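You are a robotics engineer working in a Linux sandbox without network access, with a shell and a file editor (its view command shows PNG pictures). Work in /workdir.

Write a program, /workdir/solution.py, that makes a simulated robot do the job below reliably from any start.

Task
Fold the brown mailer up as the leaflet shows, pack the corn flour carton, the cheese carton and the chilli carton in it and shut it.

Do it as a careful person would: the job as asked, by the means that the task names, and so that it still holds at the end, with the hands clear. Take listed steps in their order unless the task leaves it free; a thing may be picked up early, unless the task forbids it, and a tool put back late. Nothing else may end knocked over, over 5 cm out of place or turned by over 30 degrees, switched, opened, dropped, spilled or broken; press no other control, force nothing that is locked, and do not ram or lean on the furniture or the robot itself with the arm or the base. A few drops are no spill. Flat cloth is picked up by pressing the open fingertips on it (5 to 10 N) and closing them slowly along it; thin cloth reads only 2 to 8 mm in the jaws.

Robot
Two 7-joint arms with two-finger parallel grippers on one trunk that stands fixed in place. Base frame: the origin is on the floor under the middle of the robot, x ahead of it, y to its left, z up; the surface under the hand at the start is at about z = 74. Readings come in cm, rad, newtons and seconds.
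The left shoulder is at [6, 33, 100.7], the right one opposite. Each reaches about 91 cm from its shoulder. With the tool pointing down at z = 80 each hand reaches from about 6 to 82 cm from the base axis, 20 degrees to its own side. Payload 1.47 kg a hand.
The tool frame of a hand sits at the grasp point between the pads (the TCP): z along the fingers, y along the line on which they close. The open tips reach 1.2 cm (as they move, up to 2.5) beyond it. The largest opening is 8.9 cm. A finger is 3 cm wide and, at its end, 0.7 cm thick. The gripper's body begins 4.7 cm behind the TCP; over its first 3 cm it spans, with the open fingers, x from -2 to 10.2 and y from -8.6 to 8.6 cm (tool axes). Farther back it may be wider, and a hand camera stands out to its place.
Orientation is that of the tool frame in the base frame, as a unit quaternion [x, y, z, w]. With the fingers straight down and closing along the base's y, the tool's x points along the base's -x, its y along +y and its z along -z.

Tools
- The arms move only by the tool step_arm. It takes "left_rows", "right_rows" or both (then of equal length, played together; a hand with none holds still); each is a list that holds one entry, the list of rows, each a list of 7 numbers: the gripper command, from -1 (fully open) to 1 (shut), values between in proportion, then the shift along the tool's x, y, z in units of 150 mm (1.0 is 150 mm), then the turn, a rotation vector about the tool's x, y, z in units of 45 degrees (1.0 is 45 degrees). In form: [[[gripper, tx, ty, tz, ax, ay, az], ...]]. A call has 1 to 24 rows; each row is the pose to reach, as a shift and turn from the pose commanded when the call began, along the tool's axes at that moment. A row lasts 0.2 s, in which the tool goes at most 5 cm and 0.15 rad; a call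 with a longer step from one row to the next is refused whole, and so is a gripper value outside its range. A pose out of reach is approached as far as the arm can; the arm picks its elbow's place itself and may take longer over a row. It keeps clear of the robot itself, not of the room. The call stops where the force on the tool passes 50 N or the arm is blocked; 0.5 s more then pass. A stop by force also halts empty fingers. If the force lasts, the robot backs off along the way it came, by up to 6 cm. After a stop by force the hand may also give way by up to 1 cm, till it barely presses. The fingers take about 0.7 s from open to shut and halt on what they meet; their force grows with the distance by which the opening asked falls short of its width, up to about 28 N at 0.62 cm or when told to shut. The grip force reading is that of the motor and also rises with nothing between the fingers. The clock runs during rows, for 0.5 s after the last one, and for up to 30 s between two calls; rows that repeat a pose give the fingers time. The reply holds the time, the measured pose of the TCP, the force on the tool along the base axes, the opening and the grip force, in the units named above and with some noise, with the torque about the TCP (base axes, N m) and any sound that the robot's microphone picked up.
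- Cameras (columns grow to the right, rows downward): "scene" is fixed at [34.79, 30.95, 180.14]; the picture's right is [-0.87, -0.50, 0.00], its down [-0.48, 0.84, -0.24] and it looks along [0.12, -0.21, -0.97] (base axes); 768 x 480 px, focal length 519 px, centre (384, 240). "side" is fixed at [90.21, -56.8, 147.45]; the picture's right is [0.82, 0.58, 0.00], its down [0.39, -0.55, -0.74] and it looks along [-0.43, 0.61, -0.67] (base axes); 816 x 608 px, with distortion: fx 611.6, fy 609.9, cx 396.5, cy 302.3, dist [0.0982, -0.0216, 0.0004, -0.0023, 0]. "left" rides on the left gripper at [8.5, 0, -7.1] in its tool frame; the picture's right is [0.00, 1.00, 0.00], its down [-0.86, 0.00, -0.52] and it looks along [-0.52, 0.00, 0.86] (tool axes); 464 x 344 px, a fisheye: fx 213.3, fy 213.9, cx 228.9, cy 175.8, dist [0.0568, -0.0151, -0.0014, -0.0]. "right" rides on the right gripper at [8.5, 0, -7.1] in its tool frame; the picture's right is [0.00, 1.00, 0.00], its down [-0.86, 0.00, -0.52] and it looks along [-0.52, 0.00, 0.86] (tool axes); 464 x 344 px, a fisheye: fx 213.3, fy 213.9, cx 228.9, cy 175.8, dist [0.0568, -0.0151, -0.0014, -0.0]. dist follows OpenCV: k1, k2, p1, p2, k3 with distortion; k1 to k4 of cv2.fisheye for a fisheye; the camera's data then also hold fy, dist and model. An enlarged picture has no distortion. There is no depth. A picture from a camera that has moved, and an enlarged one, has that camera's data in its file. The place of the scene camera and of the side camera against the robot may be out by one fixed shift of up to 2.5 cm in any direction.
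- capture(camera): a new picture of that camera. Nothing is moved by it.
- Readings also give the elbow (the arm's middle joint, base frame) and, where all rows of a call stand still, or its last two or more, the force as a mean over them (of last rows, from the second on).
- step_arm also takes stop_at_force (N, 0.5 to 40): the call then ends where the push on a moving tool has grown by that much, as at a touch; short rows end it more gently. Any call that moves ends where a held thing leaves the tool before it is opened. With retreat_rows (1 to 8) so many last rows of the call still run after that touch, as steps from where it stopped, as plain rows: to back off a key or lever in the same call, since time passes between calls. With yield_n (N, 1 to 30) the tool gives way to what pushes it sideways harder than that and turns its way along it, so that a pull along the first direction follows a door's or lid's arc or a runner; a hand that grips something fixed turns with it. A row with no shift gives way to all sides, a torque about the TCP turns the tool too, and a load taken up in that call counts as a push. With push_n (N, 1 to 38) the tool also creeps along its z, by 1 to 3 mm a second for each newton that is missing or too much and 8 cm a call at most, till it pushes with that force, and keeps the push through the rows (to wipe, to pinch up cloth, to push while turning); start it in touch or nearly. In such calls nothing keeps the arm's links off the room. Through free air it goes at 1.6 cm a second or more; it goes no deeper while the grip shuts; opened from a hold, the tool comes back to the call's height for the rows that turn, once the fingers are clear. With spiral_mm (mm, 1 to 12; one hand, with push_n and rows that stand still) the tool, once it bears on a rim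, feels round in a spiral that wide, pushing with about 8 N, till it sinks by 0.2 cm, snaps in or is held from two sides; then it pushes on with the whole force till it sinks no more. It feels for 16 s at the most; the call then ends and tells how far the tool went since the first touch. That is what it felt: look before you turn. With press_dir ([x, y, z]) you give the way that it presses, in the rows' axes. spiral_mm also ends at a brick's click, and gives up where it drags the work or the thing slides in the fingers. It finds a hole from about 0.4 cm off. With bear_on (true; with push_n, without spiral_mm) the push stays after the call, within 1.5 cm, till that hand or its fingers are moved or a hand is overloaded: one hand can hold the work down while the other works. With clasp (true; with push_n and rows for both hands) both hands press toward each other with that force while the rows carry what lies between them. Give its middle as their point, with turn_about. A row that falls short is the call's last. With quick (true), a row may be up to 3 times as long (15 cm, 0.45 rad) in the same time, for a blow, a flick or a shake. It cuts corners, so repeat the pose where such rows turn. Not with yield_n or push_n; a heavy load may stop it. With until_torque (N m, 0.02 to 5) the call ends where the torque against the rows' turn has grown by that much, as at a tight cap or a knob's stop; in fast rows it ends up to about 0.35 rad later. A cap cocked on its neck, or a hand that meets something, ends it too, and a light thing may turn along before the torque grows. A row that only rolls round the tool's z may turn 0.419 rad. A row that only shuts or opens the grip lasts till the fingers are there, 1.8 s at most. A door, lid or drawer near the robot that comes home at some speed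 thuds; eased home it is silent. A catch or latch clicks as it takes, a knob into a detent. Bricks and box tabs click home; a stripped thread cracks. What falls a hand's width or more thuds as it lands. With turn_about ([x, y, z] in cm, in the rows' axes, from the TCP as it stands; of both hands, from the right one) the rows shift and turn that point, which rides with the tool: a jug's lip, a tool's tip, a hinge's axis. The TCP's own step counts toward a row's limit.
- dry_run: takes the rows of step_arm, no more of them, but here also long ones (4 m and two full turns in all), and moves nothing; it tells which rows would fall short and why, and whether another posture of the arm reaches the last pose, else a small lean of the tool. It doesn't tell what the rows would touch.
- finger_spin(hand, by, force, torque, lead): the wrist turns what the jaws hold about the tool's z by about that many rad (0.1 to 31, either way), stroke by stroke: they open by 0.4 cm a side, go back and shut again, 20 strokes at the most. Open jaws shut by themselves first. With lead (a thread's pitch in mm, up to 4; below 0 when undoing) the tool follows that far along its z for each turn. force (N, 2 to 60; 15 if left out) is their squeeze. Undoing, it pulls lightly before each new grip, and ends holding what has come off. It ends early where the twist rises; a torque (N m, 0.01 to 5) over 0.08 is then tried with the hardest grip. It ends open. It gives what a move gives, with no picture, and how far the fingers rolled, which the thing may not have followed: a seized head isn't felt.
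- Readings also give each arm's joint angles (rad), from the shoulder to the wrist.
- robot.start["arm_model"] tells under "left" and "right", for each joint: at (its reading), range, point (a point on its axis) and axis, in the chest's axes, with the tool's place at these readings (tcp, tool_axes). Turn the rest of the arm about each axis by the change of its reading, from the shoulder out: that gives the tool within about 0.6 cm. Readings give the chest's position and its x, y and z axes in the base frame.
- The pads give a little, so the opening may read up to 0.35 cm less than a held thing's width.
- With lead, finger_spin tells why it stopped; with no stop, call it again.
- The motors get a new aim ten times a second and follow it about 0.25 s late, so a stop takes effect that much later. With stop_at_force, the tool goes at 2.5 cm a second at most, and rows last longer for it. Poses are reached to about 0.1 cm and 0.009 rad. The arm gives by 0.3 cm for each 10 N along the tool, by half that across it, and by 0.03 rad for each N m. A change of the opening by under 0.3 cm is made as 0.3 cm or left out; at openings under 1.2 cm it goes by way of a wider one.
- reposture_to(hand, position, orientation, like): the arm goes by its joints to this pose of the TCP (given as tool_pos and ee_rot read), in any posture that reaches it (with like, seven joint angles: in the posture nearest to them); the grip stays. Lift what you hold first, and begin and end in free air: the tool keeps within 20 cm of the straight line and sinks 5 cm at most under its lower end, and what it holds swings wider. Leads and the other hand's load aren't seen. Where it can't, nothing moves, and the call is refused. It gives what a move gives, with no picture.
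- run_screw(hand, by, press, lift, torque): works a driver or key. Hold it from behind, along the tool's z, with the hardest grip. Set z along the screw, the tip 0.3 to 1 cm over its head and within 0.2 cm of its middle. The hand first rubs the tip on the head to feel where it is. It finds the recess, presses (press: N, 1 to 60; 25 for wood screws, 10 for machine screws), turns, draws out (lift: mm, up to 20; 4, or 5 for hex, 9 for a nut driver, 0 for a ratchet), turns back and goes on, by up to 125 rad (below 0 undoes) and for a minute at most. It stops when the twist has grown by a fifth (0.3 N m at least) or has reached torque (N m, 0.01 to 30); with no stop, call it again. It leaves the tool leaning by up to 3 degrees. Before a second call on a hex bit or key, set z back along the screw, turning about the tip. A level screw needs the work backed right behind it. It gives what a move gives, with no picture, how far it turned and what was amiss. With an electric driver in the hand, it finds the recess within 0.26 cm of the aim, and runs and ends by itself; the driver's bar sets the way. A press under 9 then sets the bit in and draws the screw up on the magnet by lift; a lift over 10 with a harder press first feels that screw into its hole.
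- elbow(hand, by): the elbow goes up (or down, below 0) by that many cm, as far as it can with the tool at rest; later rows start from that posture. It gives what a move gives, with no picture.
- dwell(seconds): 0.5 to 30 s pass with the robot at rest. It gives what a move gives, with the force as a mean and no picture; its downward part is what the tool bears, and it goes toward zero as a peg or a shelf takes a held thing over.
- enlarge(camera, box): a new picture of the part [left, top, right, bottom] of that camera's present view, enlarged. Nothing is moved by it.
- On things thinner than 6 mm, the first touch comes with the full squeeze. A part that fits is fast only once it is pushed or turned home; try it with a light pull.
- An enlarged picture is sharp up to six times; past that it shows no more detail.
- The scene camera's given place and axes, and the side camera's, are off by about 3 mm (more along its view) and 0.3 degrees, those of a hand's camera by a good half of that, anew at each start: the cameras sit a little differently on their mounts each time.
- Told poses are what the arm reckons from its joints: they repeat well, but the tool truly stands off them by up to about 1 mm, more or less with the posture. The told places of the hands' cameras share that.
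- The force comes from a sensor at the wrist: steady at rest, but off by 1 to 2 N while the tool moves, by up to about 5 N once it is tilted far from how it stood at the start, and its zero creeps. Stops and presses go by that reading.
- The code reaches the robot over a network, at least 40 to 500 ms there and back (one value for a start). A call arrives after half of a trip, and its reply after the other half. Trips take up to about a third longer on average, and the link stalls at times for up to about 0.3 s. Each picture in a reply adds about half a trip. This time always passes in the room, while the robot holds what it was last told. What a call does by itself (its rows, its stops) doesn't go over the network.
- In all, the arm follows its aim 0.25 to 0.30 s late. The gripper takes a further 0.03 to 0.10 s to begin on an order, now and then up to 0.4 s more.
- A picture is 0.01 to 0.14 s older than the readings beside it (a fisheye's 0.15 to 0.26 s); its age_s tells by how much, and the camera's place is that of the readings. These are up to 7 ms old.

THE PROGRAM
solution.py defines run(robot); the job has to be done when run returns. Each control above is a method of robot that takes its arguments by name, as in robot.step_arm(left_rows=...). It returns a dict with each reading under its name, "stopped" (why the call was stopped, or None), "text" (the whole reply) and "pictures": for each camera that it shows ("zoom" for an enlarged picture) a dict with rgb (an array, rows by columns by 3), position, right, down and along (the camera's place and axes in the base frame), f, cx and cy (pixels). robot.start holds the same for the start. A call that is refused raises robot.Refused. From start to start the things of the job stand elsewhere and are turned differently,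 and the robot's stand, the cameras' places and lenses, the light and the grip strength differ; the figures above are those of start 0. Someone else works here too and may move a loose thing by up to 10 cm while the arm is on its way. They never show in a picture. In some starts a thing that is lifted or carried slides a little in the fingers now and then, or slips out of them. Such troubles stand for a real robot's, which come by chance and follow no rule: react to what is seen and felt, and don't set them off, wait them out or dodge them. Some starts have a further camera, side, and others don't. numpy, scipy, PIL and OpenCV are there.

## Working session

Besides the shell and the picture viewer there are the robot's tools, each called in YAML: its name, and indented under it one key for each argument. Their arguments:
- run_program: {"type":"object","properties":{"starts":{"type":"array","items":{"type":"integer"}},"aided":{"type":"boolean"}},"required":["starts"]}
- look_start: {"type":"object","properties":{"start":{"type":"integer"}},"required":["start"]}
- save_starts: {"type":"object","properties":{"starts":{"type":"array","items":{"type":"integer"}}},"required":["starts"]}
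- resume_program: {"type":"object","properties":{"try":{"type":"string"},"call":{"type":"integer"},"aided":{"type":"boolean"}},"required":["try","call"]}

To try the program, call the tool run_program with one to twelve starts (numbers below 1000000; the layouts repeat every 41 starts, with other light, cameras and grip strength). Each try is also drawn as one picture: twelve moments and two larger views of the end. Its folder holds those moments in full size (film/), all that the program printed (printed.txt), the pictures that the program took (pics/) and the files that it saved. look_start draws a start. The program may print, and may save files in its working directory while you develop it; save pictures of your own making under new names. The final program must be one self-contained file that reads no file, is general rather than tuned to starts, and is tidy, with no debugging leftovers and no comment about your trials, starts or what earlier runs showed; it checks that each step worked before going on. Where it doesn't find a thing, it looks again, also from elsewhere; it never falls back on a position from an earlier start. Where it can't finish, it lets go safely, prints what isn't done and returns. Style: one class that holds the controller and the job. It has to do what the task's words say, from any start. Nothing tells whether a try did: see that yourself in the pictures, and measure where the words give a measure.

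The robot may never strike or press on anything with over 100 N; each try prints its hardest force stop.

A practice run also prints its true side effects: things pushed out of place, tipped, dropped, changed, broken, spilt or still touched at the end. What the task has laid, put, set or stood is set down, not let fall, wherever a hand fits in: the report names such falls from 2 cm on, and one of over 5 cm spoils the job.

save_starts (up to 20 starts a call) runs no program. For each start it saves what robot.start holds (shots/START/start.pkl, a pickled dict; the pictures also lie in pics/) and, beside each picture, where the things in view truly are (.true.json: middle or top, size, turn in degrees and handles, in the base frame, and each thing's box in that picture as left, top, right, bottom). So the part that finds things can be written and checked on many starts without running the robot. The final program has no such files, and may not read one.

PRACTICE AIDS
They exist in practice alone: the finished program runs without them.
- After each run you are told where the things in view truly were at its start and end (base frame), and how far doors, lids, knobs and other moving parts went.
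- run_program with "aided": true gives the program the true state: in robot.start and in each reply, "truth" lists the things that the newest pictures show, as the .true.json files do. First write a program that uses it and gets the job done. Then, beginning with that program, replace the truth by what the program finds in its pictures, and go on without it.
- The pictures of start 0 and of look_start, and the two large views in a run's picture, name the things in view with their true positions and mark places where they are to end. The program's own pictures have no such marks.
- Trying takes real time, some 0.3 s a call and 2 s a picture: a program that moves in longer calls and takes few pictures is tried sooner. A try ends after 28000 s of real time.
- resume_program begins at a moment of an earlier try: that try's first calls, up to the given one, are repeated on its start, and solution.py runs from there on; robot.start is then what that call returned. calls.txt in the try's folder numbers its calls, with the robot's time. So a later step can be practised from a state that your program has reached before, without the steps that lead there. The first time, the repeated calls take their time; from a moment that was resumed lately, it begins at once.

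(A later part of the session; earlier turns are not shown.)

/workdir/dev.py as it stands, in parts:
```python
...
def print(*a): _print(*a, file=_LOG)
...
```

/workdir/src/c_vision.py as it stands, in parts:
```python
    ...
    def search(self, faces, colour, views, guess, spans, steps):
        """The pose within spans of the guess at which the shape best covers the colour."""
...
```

```bash
cd /workdir && cat > lk.py <<'E'
#!/usr/bin/env python3
"""lk.py RUN: lock_side forces, compact"""
import sys,glob,re
for d in sorted(glob.glob(f'runs/{sys.argv[1]}*')):
    o=[]; last=None
    for l in open(d+'/full.txt'):
        if ' lock_side:' not in l: continue
        h=re.search(r'\| ([lr])\d',l)[1]
        m=re.search(h+r':\[\s*(\S+)\s+(\S+)\s+(\S+)\s*\] F\[\s*(\S+)\s+(\S+)\s+(\S+)\s*\] w(\S+)',l)
        if h!=last: o.append(f'\n {h}:'); last=h
        if float(m[3])<2.5: o.append(f"z{m[3]}F{float(m[6]):.0f}w{m[7]}"+('*'*l.count('click'))+('STOP' if 'limit' in l else ''))
    print(d[5:],*o)
E
chmod +x lk.py; ./lk.py 057; ./sm.py 057 | grep -v "lock_side" | cut -c1-300
```

```text
057_start1 
 r: z1.2F1w2.95 z1.9F1w2.24 z1.9F0w0.92 z1.9F-0w1.36 z1.5F10w1.36 z1.5F10w1.36 z1.4F27w1.32 z1.4F23w0.97 z1.2F26w0.97** z1.2F1w2.44 
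 l: z1.2F1w3.04 z1.9F2w2.65 z1.9F6w0.97 z2.1F-0w1.32 z1.3F10w1.32** z1.3F10w1.32 z1.2F26w1.32 z1.2F25w0.97 z1.2F27w1.04 z1.2F-0w2.48
057_start13 
 r: z1.2F1w2.96 z1.9F-0w2.24 z1.9F0w0.92 z1.9F1w1.36 z1.5F10w1.33 z1.5F10w1.33 z1.4F26w1.33 z1.4F26w0.96 z1.4F25w1.04 z1.4F1w2.52 z1.9F15w2.24 z1.9F10w0.92 z1.9F2w1.36 z1.6F10w1.33 z1.6F10w1.33 z1.5F28w1.33 z1.5F28w0.92 z1.3F29w1.12** z1.3F0w2.52 
 l: z1.2F24w4.72 z1.9F25w3.52 z1.9F22w3.48 z1.9F23w3.48
057_start3 
 r: z1.2F0w3.01 z1.9F0w2.24 z1.9F1w0.91 z1.9F1w1.36 z1.5F10w1.36 z1.5F10w1.36 z1.4F25w1.33 z1.4F26w0.91 z1.2F28w1.12** z1.2F1w2.45 
 l: z1.2F4w3.08 z1.9F2w2.59 z1.9F4w0.94 z1.9F1w1.33 z1.4F10w1.36** z1.4F10w1.36 z1.2F25w1.4 z1.2F27w1.01 z1.2F27w1.12 z1.2F1w2.52
057_start5 
 r: z1.2F2w2.97 z1.9F3w2.48 z1.9F7w0.96 z1.9F0w1.32 z1.4F10w1.32** z1.4F10w1.32 z1.2F24w1.32 z1.2F30w1.06 z1.2F27w1.09 z1.2F0w2.51 
 l: z1.2F2w2.97 z1.9F2w2.61 z1.9F3w0.96 z2.1F-0w1.32 z1.4F11w1.32** z1.3F12w1.32 z1.2F26w1.32 z1.2F21w0.99 z1.2F26w0.99 z1.2F-0w2.48
== 057_start1
<0@0> 
edge 20.25 [ 37.4 4. -62.3] {'corn flour': array([51.2, 34. , 16.5]), 'cheese': array([ 41.2, -23.8, -15. ]), 'chilli': array([ 30.5, -31.6, 166.2])}
<1@3> HL <2@47> <3@61> p7.1 p5. p0.1 <4@85> BW86 L7 BW36 FW28 <5@105> <6@125> FW72 BW71 <7@140> FW57 RFE88 BW54 FW75 RBE82 LFE91 LBE85 <8@170> BW66 LOW43 <9@197> 
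click#215 
BW89 FW91 L-6 RIW92 HL <10@225> ROW90 RWT88 RBE90 
click#238 
LIW87 <11@251> LOW90 LWT92 corn -2.9 true(-2.8,0.0,z75.3,0) corn -6.2 true(-6.2,0.1,z75.3,-1) <12@283> chee 2.5 true(2.6,0.2,z75.2,-1) chee 6.3 true(6.2,0.2,z75.2,1) <13@315> chil -0.0 true(0.1,0.1,z75.2,1) <14@347> RLW88 
#376 crease_flaps:1058 r:[24.8 -3.3 21.2] F[ 0.1 -0.1 -0.1] w0.0 ['right hand out of reach, approached as far as the arm can: row 13 (row 13: joint 1, 7 at i', 'SHORT right 1.4cm 7deg j[ 3.1 0.3 -3. 2.3 0.1 1.
UNTWIST right [ 3.1 0.3 -3. 2.3 0.1 1.1 -3.1] [ 1.1 -0.8 -0.7 2.2 -0.4 1.6 -2.6]
<15@379> LLW89 
[end #394] M42.5,-4.1,-87 BW=91 FW=89 LFE=90 LIW=87 LLW=89 LOW=90 LWT=92 L=91 RBE=90 RFE=90 RIW=92 RLW=89 ROW=90 RWT=88 TF=89
DONE #394 t=986 real=1701
== 057_start13
<0@0> 
edge 30.0 [ 54.7 17.9 119.6] {'corn flour': array([ 52.7, 45.5, 135. ]), 'cheese': array([ 48.9, -28.3, -101.7]), 'chilli': array([ 62.2, -14.6, 54.7])}
<1@3> <2@36> HL HL HL HL HL HL HL <3@99> 
UNTWIST right [-2.3 0.5 2.5 2.4 -0.3 1.2 -2.7] [ 1.1 -0.8 -0.7 2.2 -0.4 1.6 -2.6]
p7.5 p5.4 p-0.2 <4@126> BW85 L8 BW35 FW28 <5@145> <6@151> FW71 BW69 <7@165> FW55 RFE86 BW52 FW75 RBE81 LFE89 LBE85 <8@195> BW64 LOW43 ROW42 <9@223> 
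click#250 
BW87 FW91 LBE79 LOW28 RIW90 RWT90 HL <10@260> ROW90 
loc#264 err 0.1,-0.5,0 sh0.76 L~-6 | M46.2,-2.5,-91 BW=87 FW=90 LFE=86 RBE=90 RFE=90 RIW=90 ROW=90 RWT=89
#265 start_roll:953 l:[22.4 0.5 5.5] F[16. 0.2 6.7] w0.0 r:[ 5.4 -6.6 3. ] F[11.6 -3.2 4.3] w0.33 ['SHORT left 1.2cm 1deg j[ 1.8 -0.8 -1.8 2.5 0. 0.5 -2.7]']
#266 start_roll:954 l:[10.5 -0.7 11.2] F[ 1.2 -0. 1. ] w0.0 ['SHORT left 1.1cm 2deg j[ 1.9 -1. -1.7 2.5 -0.3 0.5 -2.7]']
FAILED RuntimeError('stopped in row 3 (left hand): the force on the tool passed its limit at 53 N (the readings are from after the stop); the commanded pose is now the measured one')
[fail #280] M45.9,-3.1,-91 FW=91 LBE=90 LFE=90 LIW=104 LOW=90 LWT=76 RBE=90 RFE=90 RIW=90 ROW=90 RWT=89
== 057_start3
<0@0> 
UNTWIST right [-1. -0.6 0.8 2.3 0.5 1.4 2.7] [ 1.1 -0.8 -0.7 2.2 -0.4 1.6 -2.6]
edge 30.0 [ 42.4 -6.5 -106.8] {'corn flour': array([60. , 26. , 55.8]), 'cheese': array([ 47.6, -34.7, -83.2]), 'chilli': array([ 62.6, -45.5, 8.1])}
<1@5> <2@27> HL <3@42> p7.1 p4. p-0.9 <4@67> BW85 L8 BW35 FW28 <5@86> <6@92> FW69 BW69 <7@106> FW56 RFE86 BW52 FW75 RBE81 LFE88 LBE83 <8@136> BW64 LOW42 ROW42 <9@163> 
click#181 
BW87 FW91 LOW32 L-3 RIW91 HL <10@191> ROW90 RWT88 
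loc#195 err -0.2,-0.3,0 sh0.70 L~-9 | M46.5,-3.1,-89 BW=87 FW=90 LFE=86 RBE=90 RFE=90 RIW=91 ROW=90 RWT=88
click#204 
LIW87 RBE90 <11@217> LBE90 LOW90 LWT92 
loc#238 err -0.1,0.3,-1 sh0.74 L~1 | M46.5,-3.2,-89 FW=90 LWT=92 RBE=90 RFE=90 RIW=91 ROW=90 RWT=88
corn -2.5 true(-2.8,0.2,z75.3,0) 
loc#247 err -0.2,0.3,-1 sh0.75 L~0 | M46.5,-3.2,-89 FW=90 LWT=92 RBE=90 RFE=90 RIW=91 ROW=90 RWT=88
corn -6.2 true(-6.5,0.3,z75.3,-2) <12@251> chee 3.0 true(3.1,0.0,z75.2,0) chee 6.5 true(6.6,0.1,z75.2,1) <13@285> chil 0.6 true(0.8,-0.1,z75.2,0) <14@310> RLW87 <15@339> LLW88 
[end #354] M46.2,-3.5,-89 BW=91 FW=89 LBE=90 LFE=90 LIW=87 LLW=89 LOW=90 LWT=92 L=91 RBE=90 RFE=90 RIW=92 RLW=89 ROW=90 RWT=88 TF=89
DONE #354 t=763 real=1419
== 057_start5
<0@0> 
edge 39.5 [ 50.2 -0.1 -90.5] {'corn flour': array([ 54.6, 45.4, -29.5]), 'cheese': array([ 57.5, -39.1, -88.3]), 'chilli': array([ 67.6, -29.7, -9.1])}
<1@3> <2@14> <3@22> p6.8 p4.2 p0.3 <4@45> BW85 L8 BW36 FW28 <5@65> <6@71> FW71 BW69 <7@86> FW58 RFE90 BW52 FW75 RBE83 LFE86 LBE81 <8@117> BW65 LOW42 ROW43 <9@148> 
click#162 
BW87 FW91 LOW34 L-4 RIW86 HL <10@176> ROW90 RWT93 RBE90 
click#189 
LIW86 <11@203> 
loc#223 err -0.1,0.1,-0 sh0.74 L~1 | M51.2,-2.8,-87 FW=90 LWT=93 RBE=90 RFE=90 RIW=86 ROW=90 RWT=93
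corn -3.1 true(-3.1,-0.1,z75.3,-1) 
loc#231 err -0.1,0.1,0 sh0.75 L~1 | M51.2,-2.8,-87 FW=90 LWT=93 RBE=90 RFE=90 RIW=86 ROW=90 RWT=93
corn -6.3 true(-6.3,-0.1,z75.3,-1) <12@236> LOW90 LWT93 LBE90 chee 2.4 true(2.4,0.3,z75.2,0) chee 6.3 true(6.4,0.3,z75.2,4) <13@269> chil -0.1 true(-0.0,-0.2,z75.2,0) <14@294> RLW88 TF64 <15@327> LLW88 
[end #342] M50.3,-3.1,-86 BW=91 FW=89 LFE=90 LIW=87 LLW=89 LOW=90 LWT=93 L=91 RBE=90 RFE=90 RIW=86 RLW=89 ROW=90 RWT=93 TF=89
DONE #342 t=787 real=1436
```

```bash
cd /workdir; wc -l src/*
```

```text
   92 src/a_head.py
  164 src/b_motion.py
  178 src/c_vision.py
  711 src/d_job.py
    2 src/z_run.py
 1147 total
```

```bash
cd /workdir; cat src/a_head.py src/b_motion.py
```

```text
"""Folds a roll-end mailer from its flat blank, packs three cartons in it and shuts it.

Lengths are in cm and angles in degrees. The mailer's frame has its origin under the middle of the
base panel, X to the right and Y toward the lid. Each hand works in that frame as seen from its own
side (mirrored for the left hand), so one routine serves both sides. A hand's place is that of its
shut fingertips.
"""
import math
import re

import cv2
import numpy as np
from scipy.spatial.transform import Rotation

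X, Y, Z = np.eye(3)


def vec(*parts):
    return np.array(parts, float)


def rot(axis, degrees):
    return Rotation.from_rotvec(np.asarray(axis, float) * math.radians(degrees)).as_matrix()


def ramp(at, places, values):
    return float(np.interp(at, places, values))


def wrap(degrees, period=360):
    return (degrees + period / 2) % period - period / 2


class MailerPacker:
    HANDS = ('left', 'right')
    SIDE = {'left': -1, 'right': 1}
    OTHER = {'left': 'right', 'right': 'left'}

    # The gripper, and its two upright attitudes in the mailer's frame.
    TIP = 2.5
    OPEN = 8.9
    ACROSS = np.column_stack([-Y, -X, -Z])  # camera toward the robot, jaws close along X
    ALONG = np.column_stack([-X, Y, -Z])  # camera inward, jaws close along Y
    POSTURE = [1.25, -0.6, -0.85, 2.25, -0.45, 1.3, -2.55]  # elbow up and a little outward

    # The blank: each panel's parent, a point and the axis of its crease, and its outline.
    # Outlines of the middle panels are right halves; the side panels come once for each side.
    HALF_CARD = 0.15
    MIDDLE_PANELS = {
        'base': (None, (0, 0), X, [(10.82, -6.4), (10.82, 6.4)]),
        'front': ('base', (0, -6.4), -X, [(10.55, -12.85), (10.55, -6.4)]),
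        'back': ('base', (0, 6.4), X, [(10.55, 6.4), (10.55, 12.92)]),
        'lid': ('back', (0, 12.92), X, [(9.68, 12.92), (9.68, 25.35)]),
        'tuck': ('lid', (0, 25.35), X, [(9.1, 25.35), (9.1, 28.85), (8.8, 30), (8, 30.85), (6.8, 31.15)]),
    }
    SIDE_PANELS = {
        'front ear': ('front', 10.5, [(10.5, -6.65), (16.45, -6.65), (16.45, -11), (14.1, -12.4), (10.5, -12.65)]),
        'back ear': ('back', 10.5, [(10.5, 6.65), (16.45, 6.65), (16.45, 11), (14.1, 12.4), (10.5, 12.65)]),
        'outer': ('base', 10.82, [(10.82, -6.52), (17.33, -6.52), (17.33, 6.52), (10.82, 6.52)]),
        'top': ('outer', 17.33, [(17.33, -6.1), (18.01, -6.1), (18.01, 6.1), (17.33, 6.1)]),
        'inner': ('top', 18.01, [(18.01, -6.1), (24.35, -5.8), (24.35, 5.8), (18.01, 6.1)]),
        'wing': ('lid', 9.68, [(9.68, 13.15), (11.5, 13.7), (13.35, 15.5), (15.15, 18.3), (15.15, 22.7), (9.68, 24.65)]),
    }

    BLANK_MIDDLE = vec(0, 7.7, 0)  # the centre of the smallest circle round the blank

    # A carton is gripped toward one end and with the hand leaning, which keeps the hand off the open lid.
    OFF_MIDDLE = 0.8
    LEAN = 8
    CARTONS = {'corn flour': (10, 5, 2), 'cheese': (8.5, 4.5, 1.8), 'chilli': (7, 4, 1.8)}
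    # Hue and its tolerance in the log-chroma plane, and the strength that counts as none and as full.
    COLOURS = {'card': (54, 15, 0.03, 0.26), 'corn flour': (82, 16, 0.2, 0.5),
               'cheese': (226, 28, 0.05, 0.25), 'chilli': (0, 15, 0.08, 0.35)}

    def __init__(self, robot):
        self.robot = robot
        self.reading = robot.start
        self.tcp, self.axes, self.jaws, self.grey = {}, {}, {}, {}
        for hand in self.HANDS:
            self.sync(hand)
            self.jaws[hand] = self.reading[hand + '_width']
        self.panels = self.cut_blank()
        self.angles = dict.fromkeys(self.panels, 0.0)
        self.loose = {}
        self.table = 74.0
        self.edge = None
        self.pose = None
        self.cartons = {}
        self.picked_at = None
        self.views = []
        self.clicks = 0

    # ---------------------------------------------------------------- moving

    def sync(self, hand):
        self.tcp[hand] = np.array(self.reading[hand + '_tool_pos'], float)
        self.axes[hand] = Rotation.from_quat(self.reading[hand + '_ee_rot']).as_matrix()

    def tip(self, hand):
        return self.tcp[hand] + self.TIP * self.axes[hand][:, 2]

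    def width(self, hand):
        return self.reading[hand + '_width']

    @staticmethod
    def complete(way):
        """A waypoint is a place, or (place, attitude, opening) with None for what stays as it is."""
        return (*way, None, None)[:3] if isinstance(way, tuple) else (way, None, None)

    def interpolate(self, ways, speed):
        """Each hand's poses, a row apart, through waypoints that the hands pass together.

        Below the height of the box's walls, a hand sinks by at most a centimetre a row. A half turn
        leads the camera round the inner side, as the wrist cannot pass the outer one.
        """
        poses = {hand: [(self.tip(hand), self.axes[hand], self.jaws[hand])] for hand in ways}
        for stage in zip(*ways.values()):
            legs, count = {}, 1
            for hand, way in zip(ways, stage):
                now = poses[hand][-1]
                goal = [old if new is None else new for old, new in zip(now, self.complete(way))]
                turn = Rotation.from_matrix(now[1].T @ goal[1]).as_rotvec()
                midway = now[1] @ Rotation.from_rotvec(turn / 2).as_matrix()
                if abs(turn[2]) > 2.4 and midway[1, 0] * self.SIDE[hand] < 0:
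                    turn *= 1 - 2 * math.pi / np.linalg.norm(turn)
                legs[hand] = now, goal[0] - now[0], turn, goal[2] - now[2]
                count = max(count, np.linalg.norm(legs[hand][1]) / (0.2 * speed), np.linalg.norm(turn) / 0.13)
            share = 0
            while share < 1 - 1e-6:
                gentle = [(max(now[0][2] + share * shift[2] - self.table - 8, 0) + 1) / -shift[2]
                          for now, shift, _, _ in legs.values() if shift[2] < 0]
                share += min(1 - share, 1 / math.ceil(count - 1e-6), *gentle)
                for hand, ((place, axes, opening), shift, turn, widen) in legs.items():
                    poses[hand].append((place + share * shift, axes @ Rotation.from_rotvec(share * turn).as_matrix(),
                                        opening + share * widen))
        return {hand: path[1:] for hand, path in poses.items()}

    def row(self, hand, place, axes, opening):
        shift = self.axes[hand].T @ (place - self.TIP * axes[:, 2] - self.tcp[hand]) / 15
        turn = Rotation.from_matrix(self.axes[hand].T @ axes).as_rotvec() / (math.pi / 4)
        return [float(v) for v in (np.clip(1 - 2 * opening / self.OPEN, -1, 1), *shift, *turn)]

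    def play(self, ways, speed=20, hold=0, **options):
        """Moves the hands through waypoints in the base frame. Returns whether a touch ended the move."""
        paths = {hand: path + path[-1:] * hold for hand, path in self.interpolate(ways, speed).items()}
        while any(paths.values()):
            rows = {hand + '_rows': [[self.row(hand, *pose) for pose in path[:24]]] for hand, path in paths.items()}
            self.reading = self.robot.step_arm(**rows, **options)
            self.clicks += self.reading['text'].count('click')
            stop = self.reading['stopped']
            done = re.search(r'row (\d+)', stop or '')
            done = max(1, int(done.group(1))) if done else 24
            for hand, path in paths.items():
                place, self.axes[hand], self.jaws[hand] = path[:done][-1]
                self.tcp[hand] = place - self.TIP * self.axes[hand][:, 2]
                give = 0.3 + 0.05 * np.linalg.norm(self.reading[hand + '_force'])
                if stop or 'push_n' in options or np.linalg.norm(self.tcp[hand] - self.reading[hand + '_tool_pos']) > give:
                    self.sync(hand)
            if stop and 'held thing' not in stop:
                if 'stop_at_force' in options:
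                    return True
                raise RuntimeError(stop)
            rest = {hand: path[done:] or path[-1:] * bool(stop) for hand, path in paths.items()}
            paths = self.interpolate(rest, 21)
        return False

    def frame(self, hand):
        return rot(Z, self.pose[2]) * (self.SIDE[hand], 1, 1)

    def move(self, hand, *ways, **options):
        """As play, for one hand in its own view of the mailer's frame."""
        frame, origin = self.frame(hand), vec(*self.pose[:2], self.table)
        return self.play({hand: [(None if place is None else origin + frame @ place,
                                  None if axes is None else frame @ axes * (1, self.SIDE[hand], 1), opening)
                                 for place, axes, opening in map(self.complete, ways)]}, **options)

    def at(self, hand):
        return self.frame(hand).T @ (self.tip(hand) - (*self.pose[:2], self.table))

    def attitude(self, hand):
        return self.frame(hand).T @ self.axes[hand] * (1, self.SIDE[hand], 1)

    def force(self, hand):
        return self.frame(hand).T @ self.reading[hand + '_force']

    def shift(self, hand, *steps, **options):
        """Moves on from where the hand truly is, by one step after another."""
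        self.sync(hand)
        return self.move(hand, *(self.at(hand) + np.cumsum(steps, 0)), **options)

    def set_jaws(self, hand, *openings, hold=3):
        self.play({hand: [(None, None, opening) for opening in openings]}, hold=hold)

    def press(self, hand, force, hold, *ways, **options):
        """Presses straight down with this force, through the waypoints if there are any."""
        down = [float(v) for v in -self.axes[hand][2]]
        self.move(hand, *(ways or [None]), hold=hold, push_n=force, press_dir=down, **options)

    def settle(self, hand, force):
        """Lowers the hand gently until it bears with this force."""
        for _ in range(6):
            height = self.tip(hand)[2]
            self.press(hand, force, 6)
            if height - self.tip(hand)[2] < 0.25:
                return

    def stand_by(self, hand):
        """Takes the hand beside the mailer, where its camera overlooks it, and the arm to its usual posture."""
        post = vec(26, -3, 22), self.ACROSS, 0
        self.move(hand, post, hold=1)
        if self.untwist(hand):
            self.move(hand, post, hold=1)
        elif self.drift(hand)[:3].max() > 0.15:
            self.reposture(hand, self.tcp[hand], self.axes[hand])

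    def drift(self, hand):
        return abs(vec(*self.reading[hand + '_joint angles']) - self.POSTURE)

    def reposture(self, hand, tcp, axes):
        try:
            self.reading = self.robot.reposture_to(hand=hand, position=tcp.tolist(), like=self.POSTURE,
                                                   orientation=Rotation.from_matrix(axes).as_quat().tolist())
        except self.robot.Refused:
            return
        self.sync(hand)

    def lower_elbow(self, hand):
        """Swings the elbow outward, so that the shoulder stays within its range when the wrist comes close."""
        self.reading = self.robot.elbow(hand=hand, by=min(-0.5, self.table + 34 - self.reading[hand + '_elbow'][2]))

    def untwist(self, hand):
        """Unwinds an arm whose joints have strayed far; the tool swings wide then, so it goes high up first."""
        if self.drift(hand).max() < 1.3:
            return False
        high = vec(38, -30 * self.SIDE[hand], self.table + 41)
        self.play({hand: [high]})
        self.reposture(hand, high - 6 * Z, self.upright(hand))
        return True

    def shortening(self, opening):
        """How far the fingertips draw back from their shut place at this opening."""
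        return 5.46 - 5.48 * math.sqrt(1 - ((opening / 2 - 4.45) / 5.48 + 0.64) ** 2)

    def far_pad(self, opening, depth, aside=0.0):
        """A point on the pad of the finger at +y, this far back from its end, in the tool's axes."""
        return vec(aside, opening / 2, -self.shortening(opening) - depth)

    def bear_on(self, hand, x, y, axes, opening, force=22):
        """Sets the fingertips on the card and leaves them pressing it down."""
        half = opening / 2 + 0.65
        lowest = min((axes @ vec(a, b, -self.shortening(opening)))[2] for a in (-1.5, 1.5) for b in (-half, half))
        self.move(hand, (vec(x, y, 13), axes, opening), vec(x, y, 0.8 - lowest))
        self.press(hand, force, 10, bear_on=True)
        if self.force(hand)[2] < force / 2 or self.at(hand)[2] + lowest > 1:
            raise RuntimeError('the mailer could not be held down')
```

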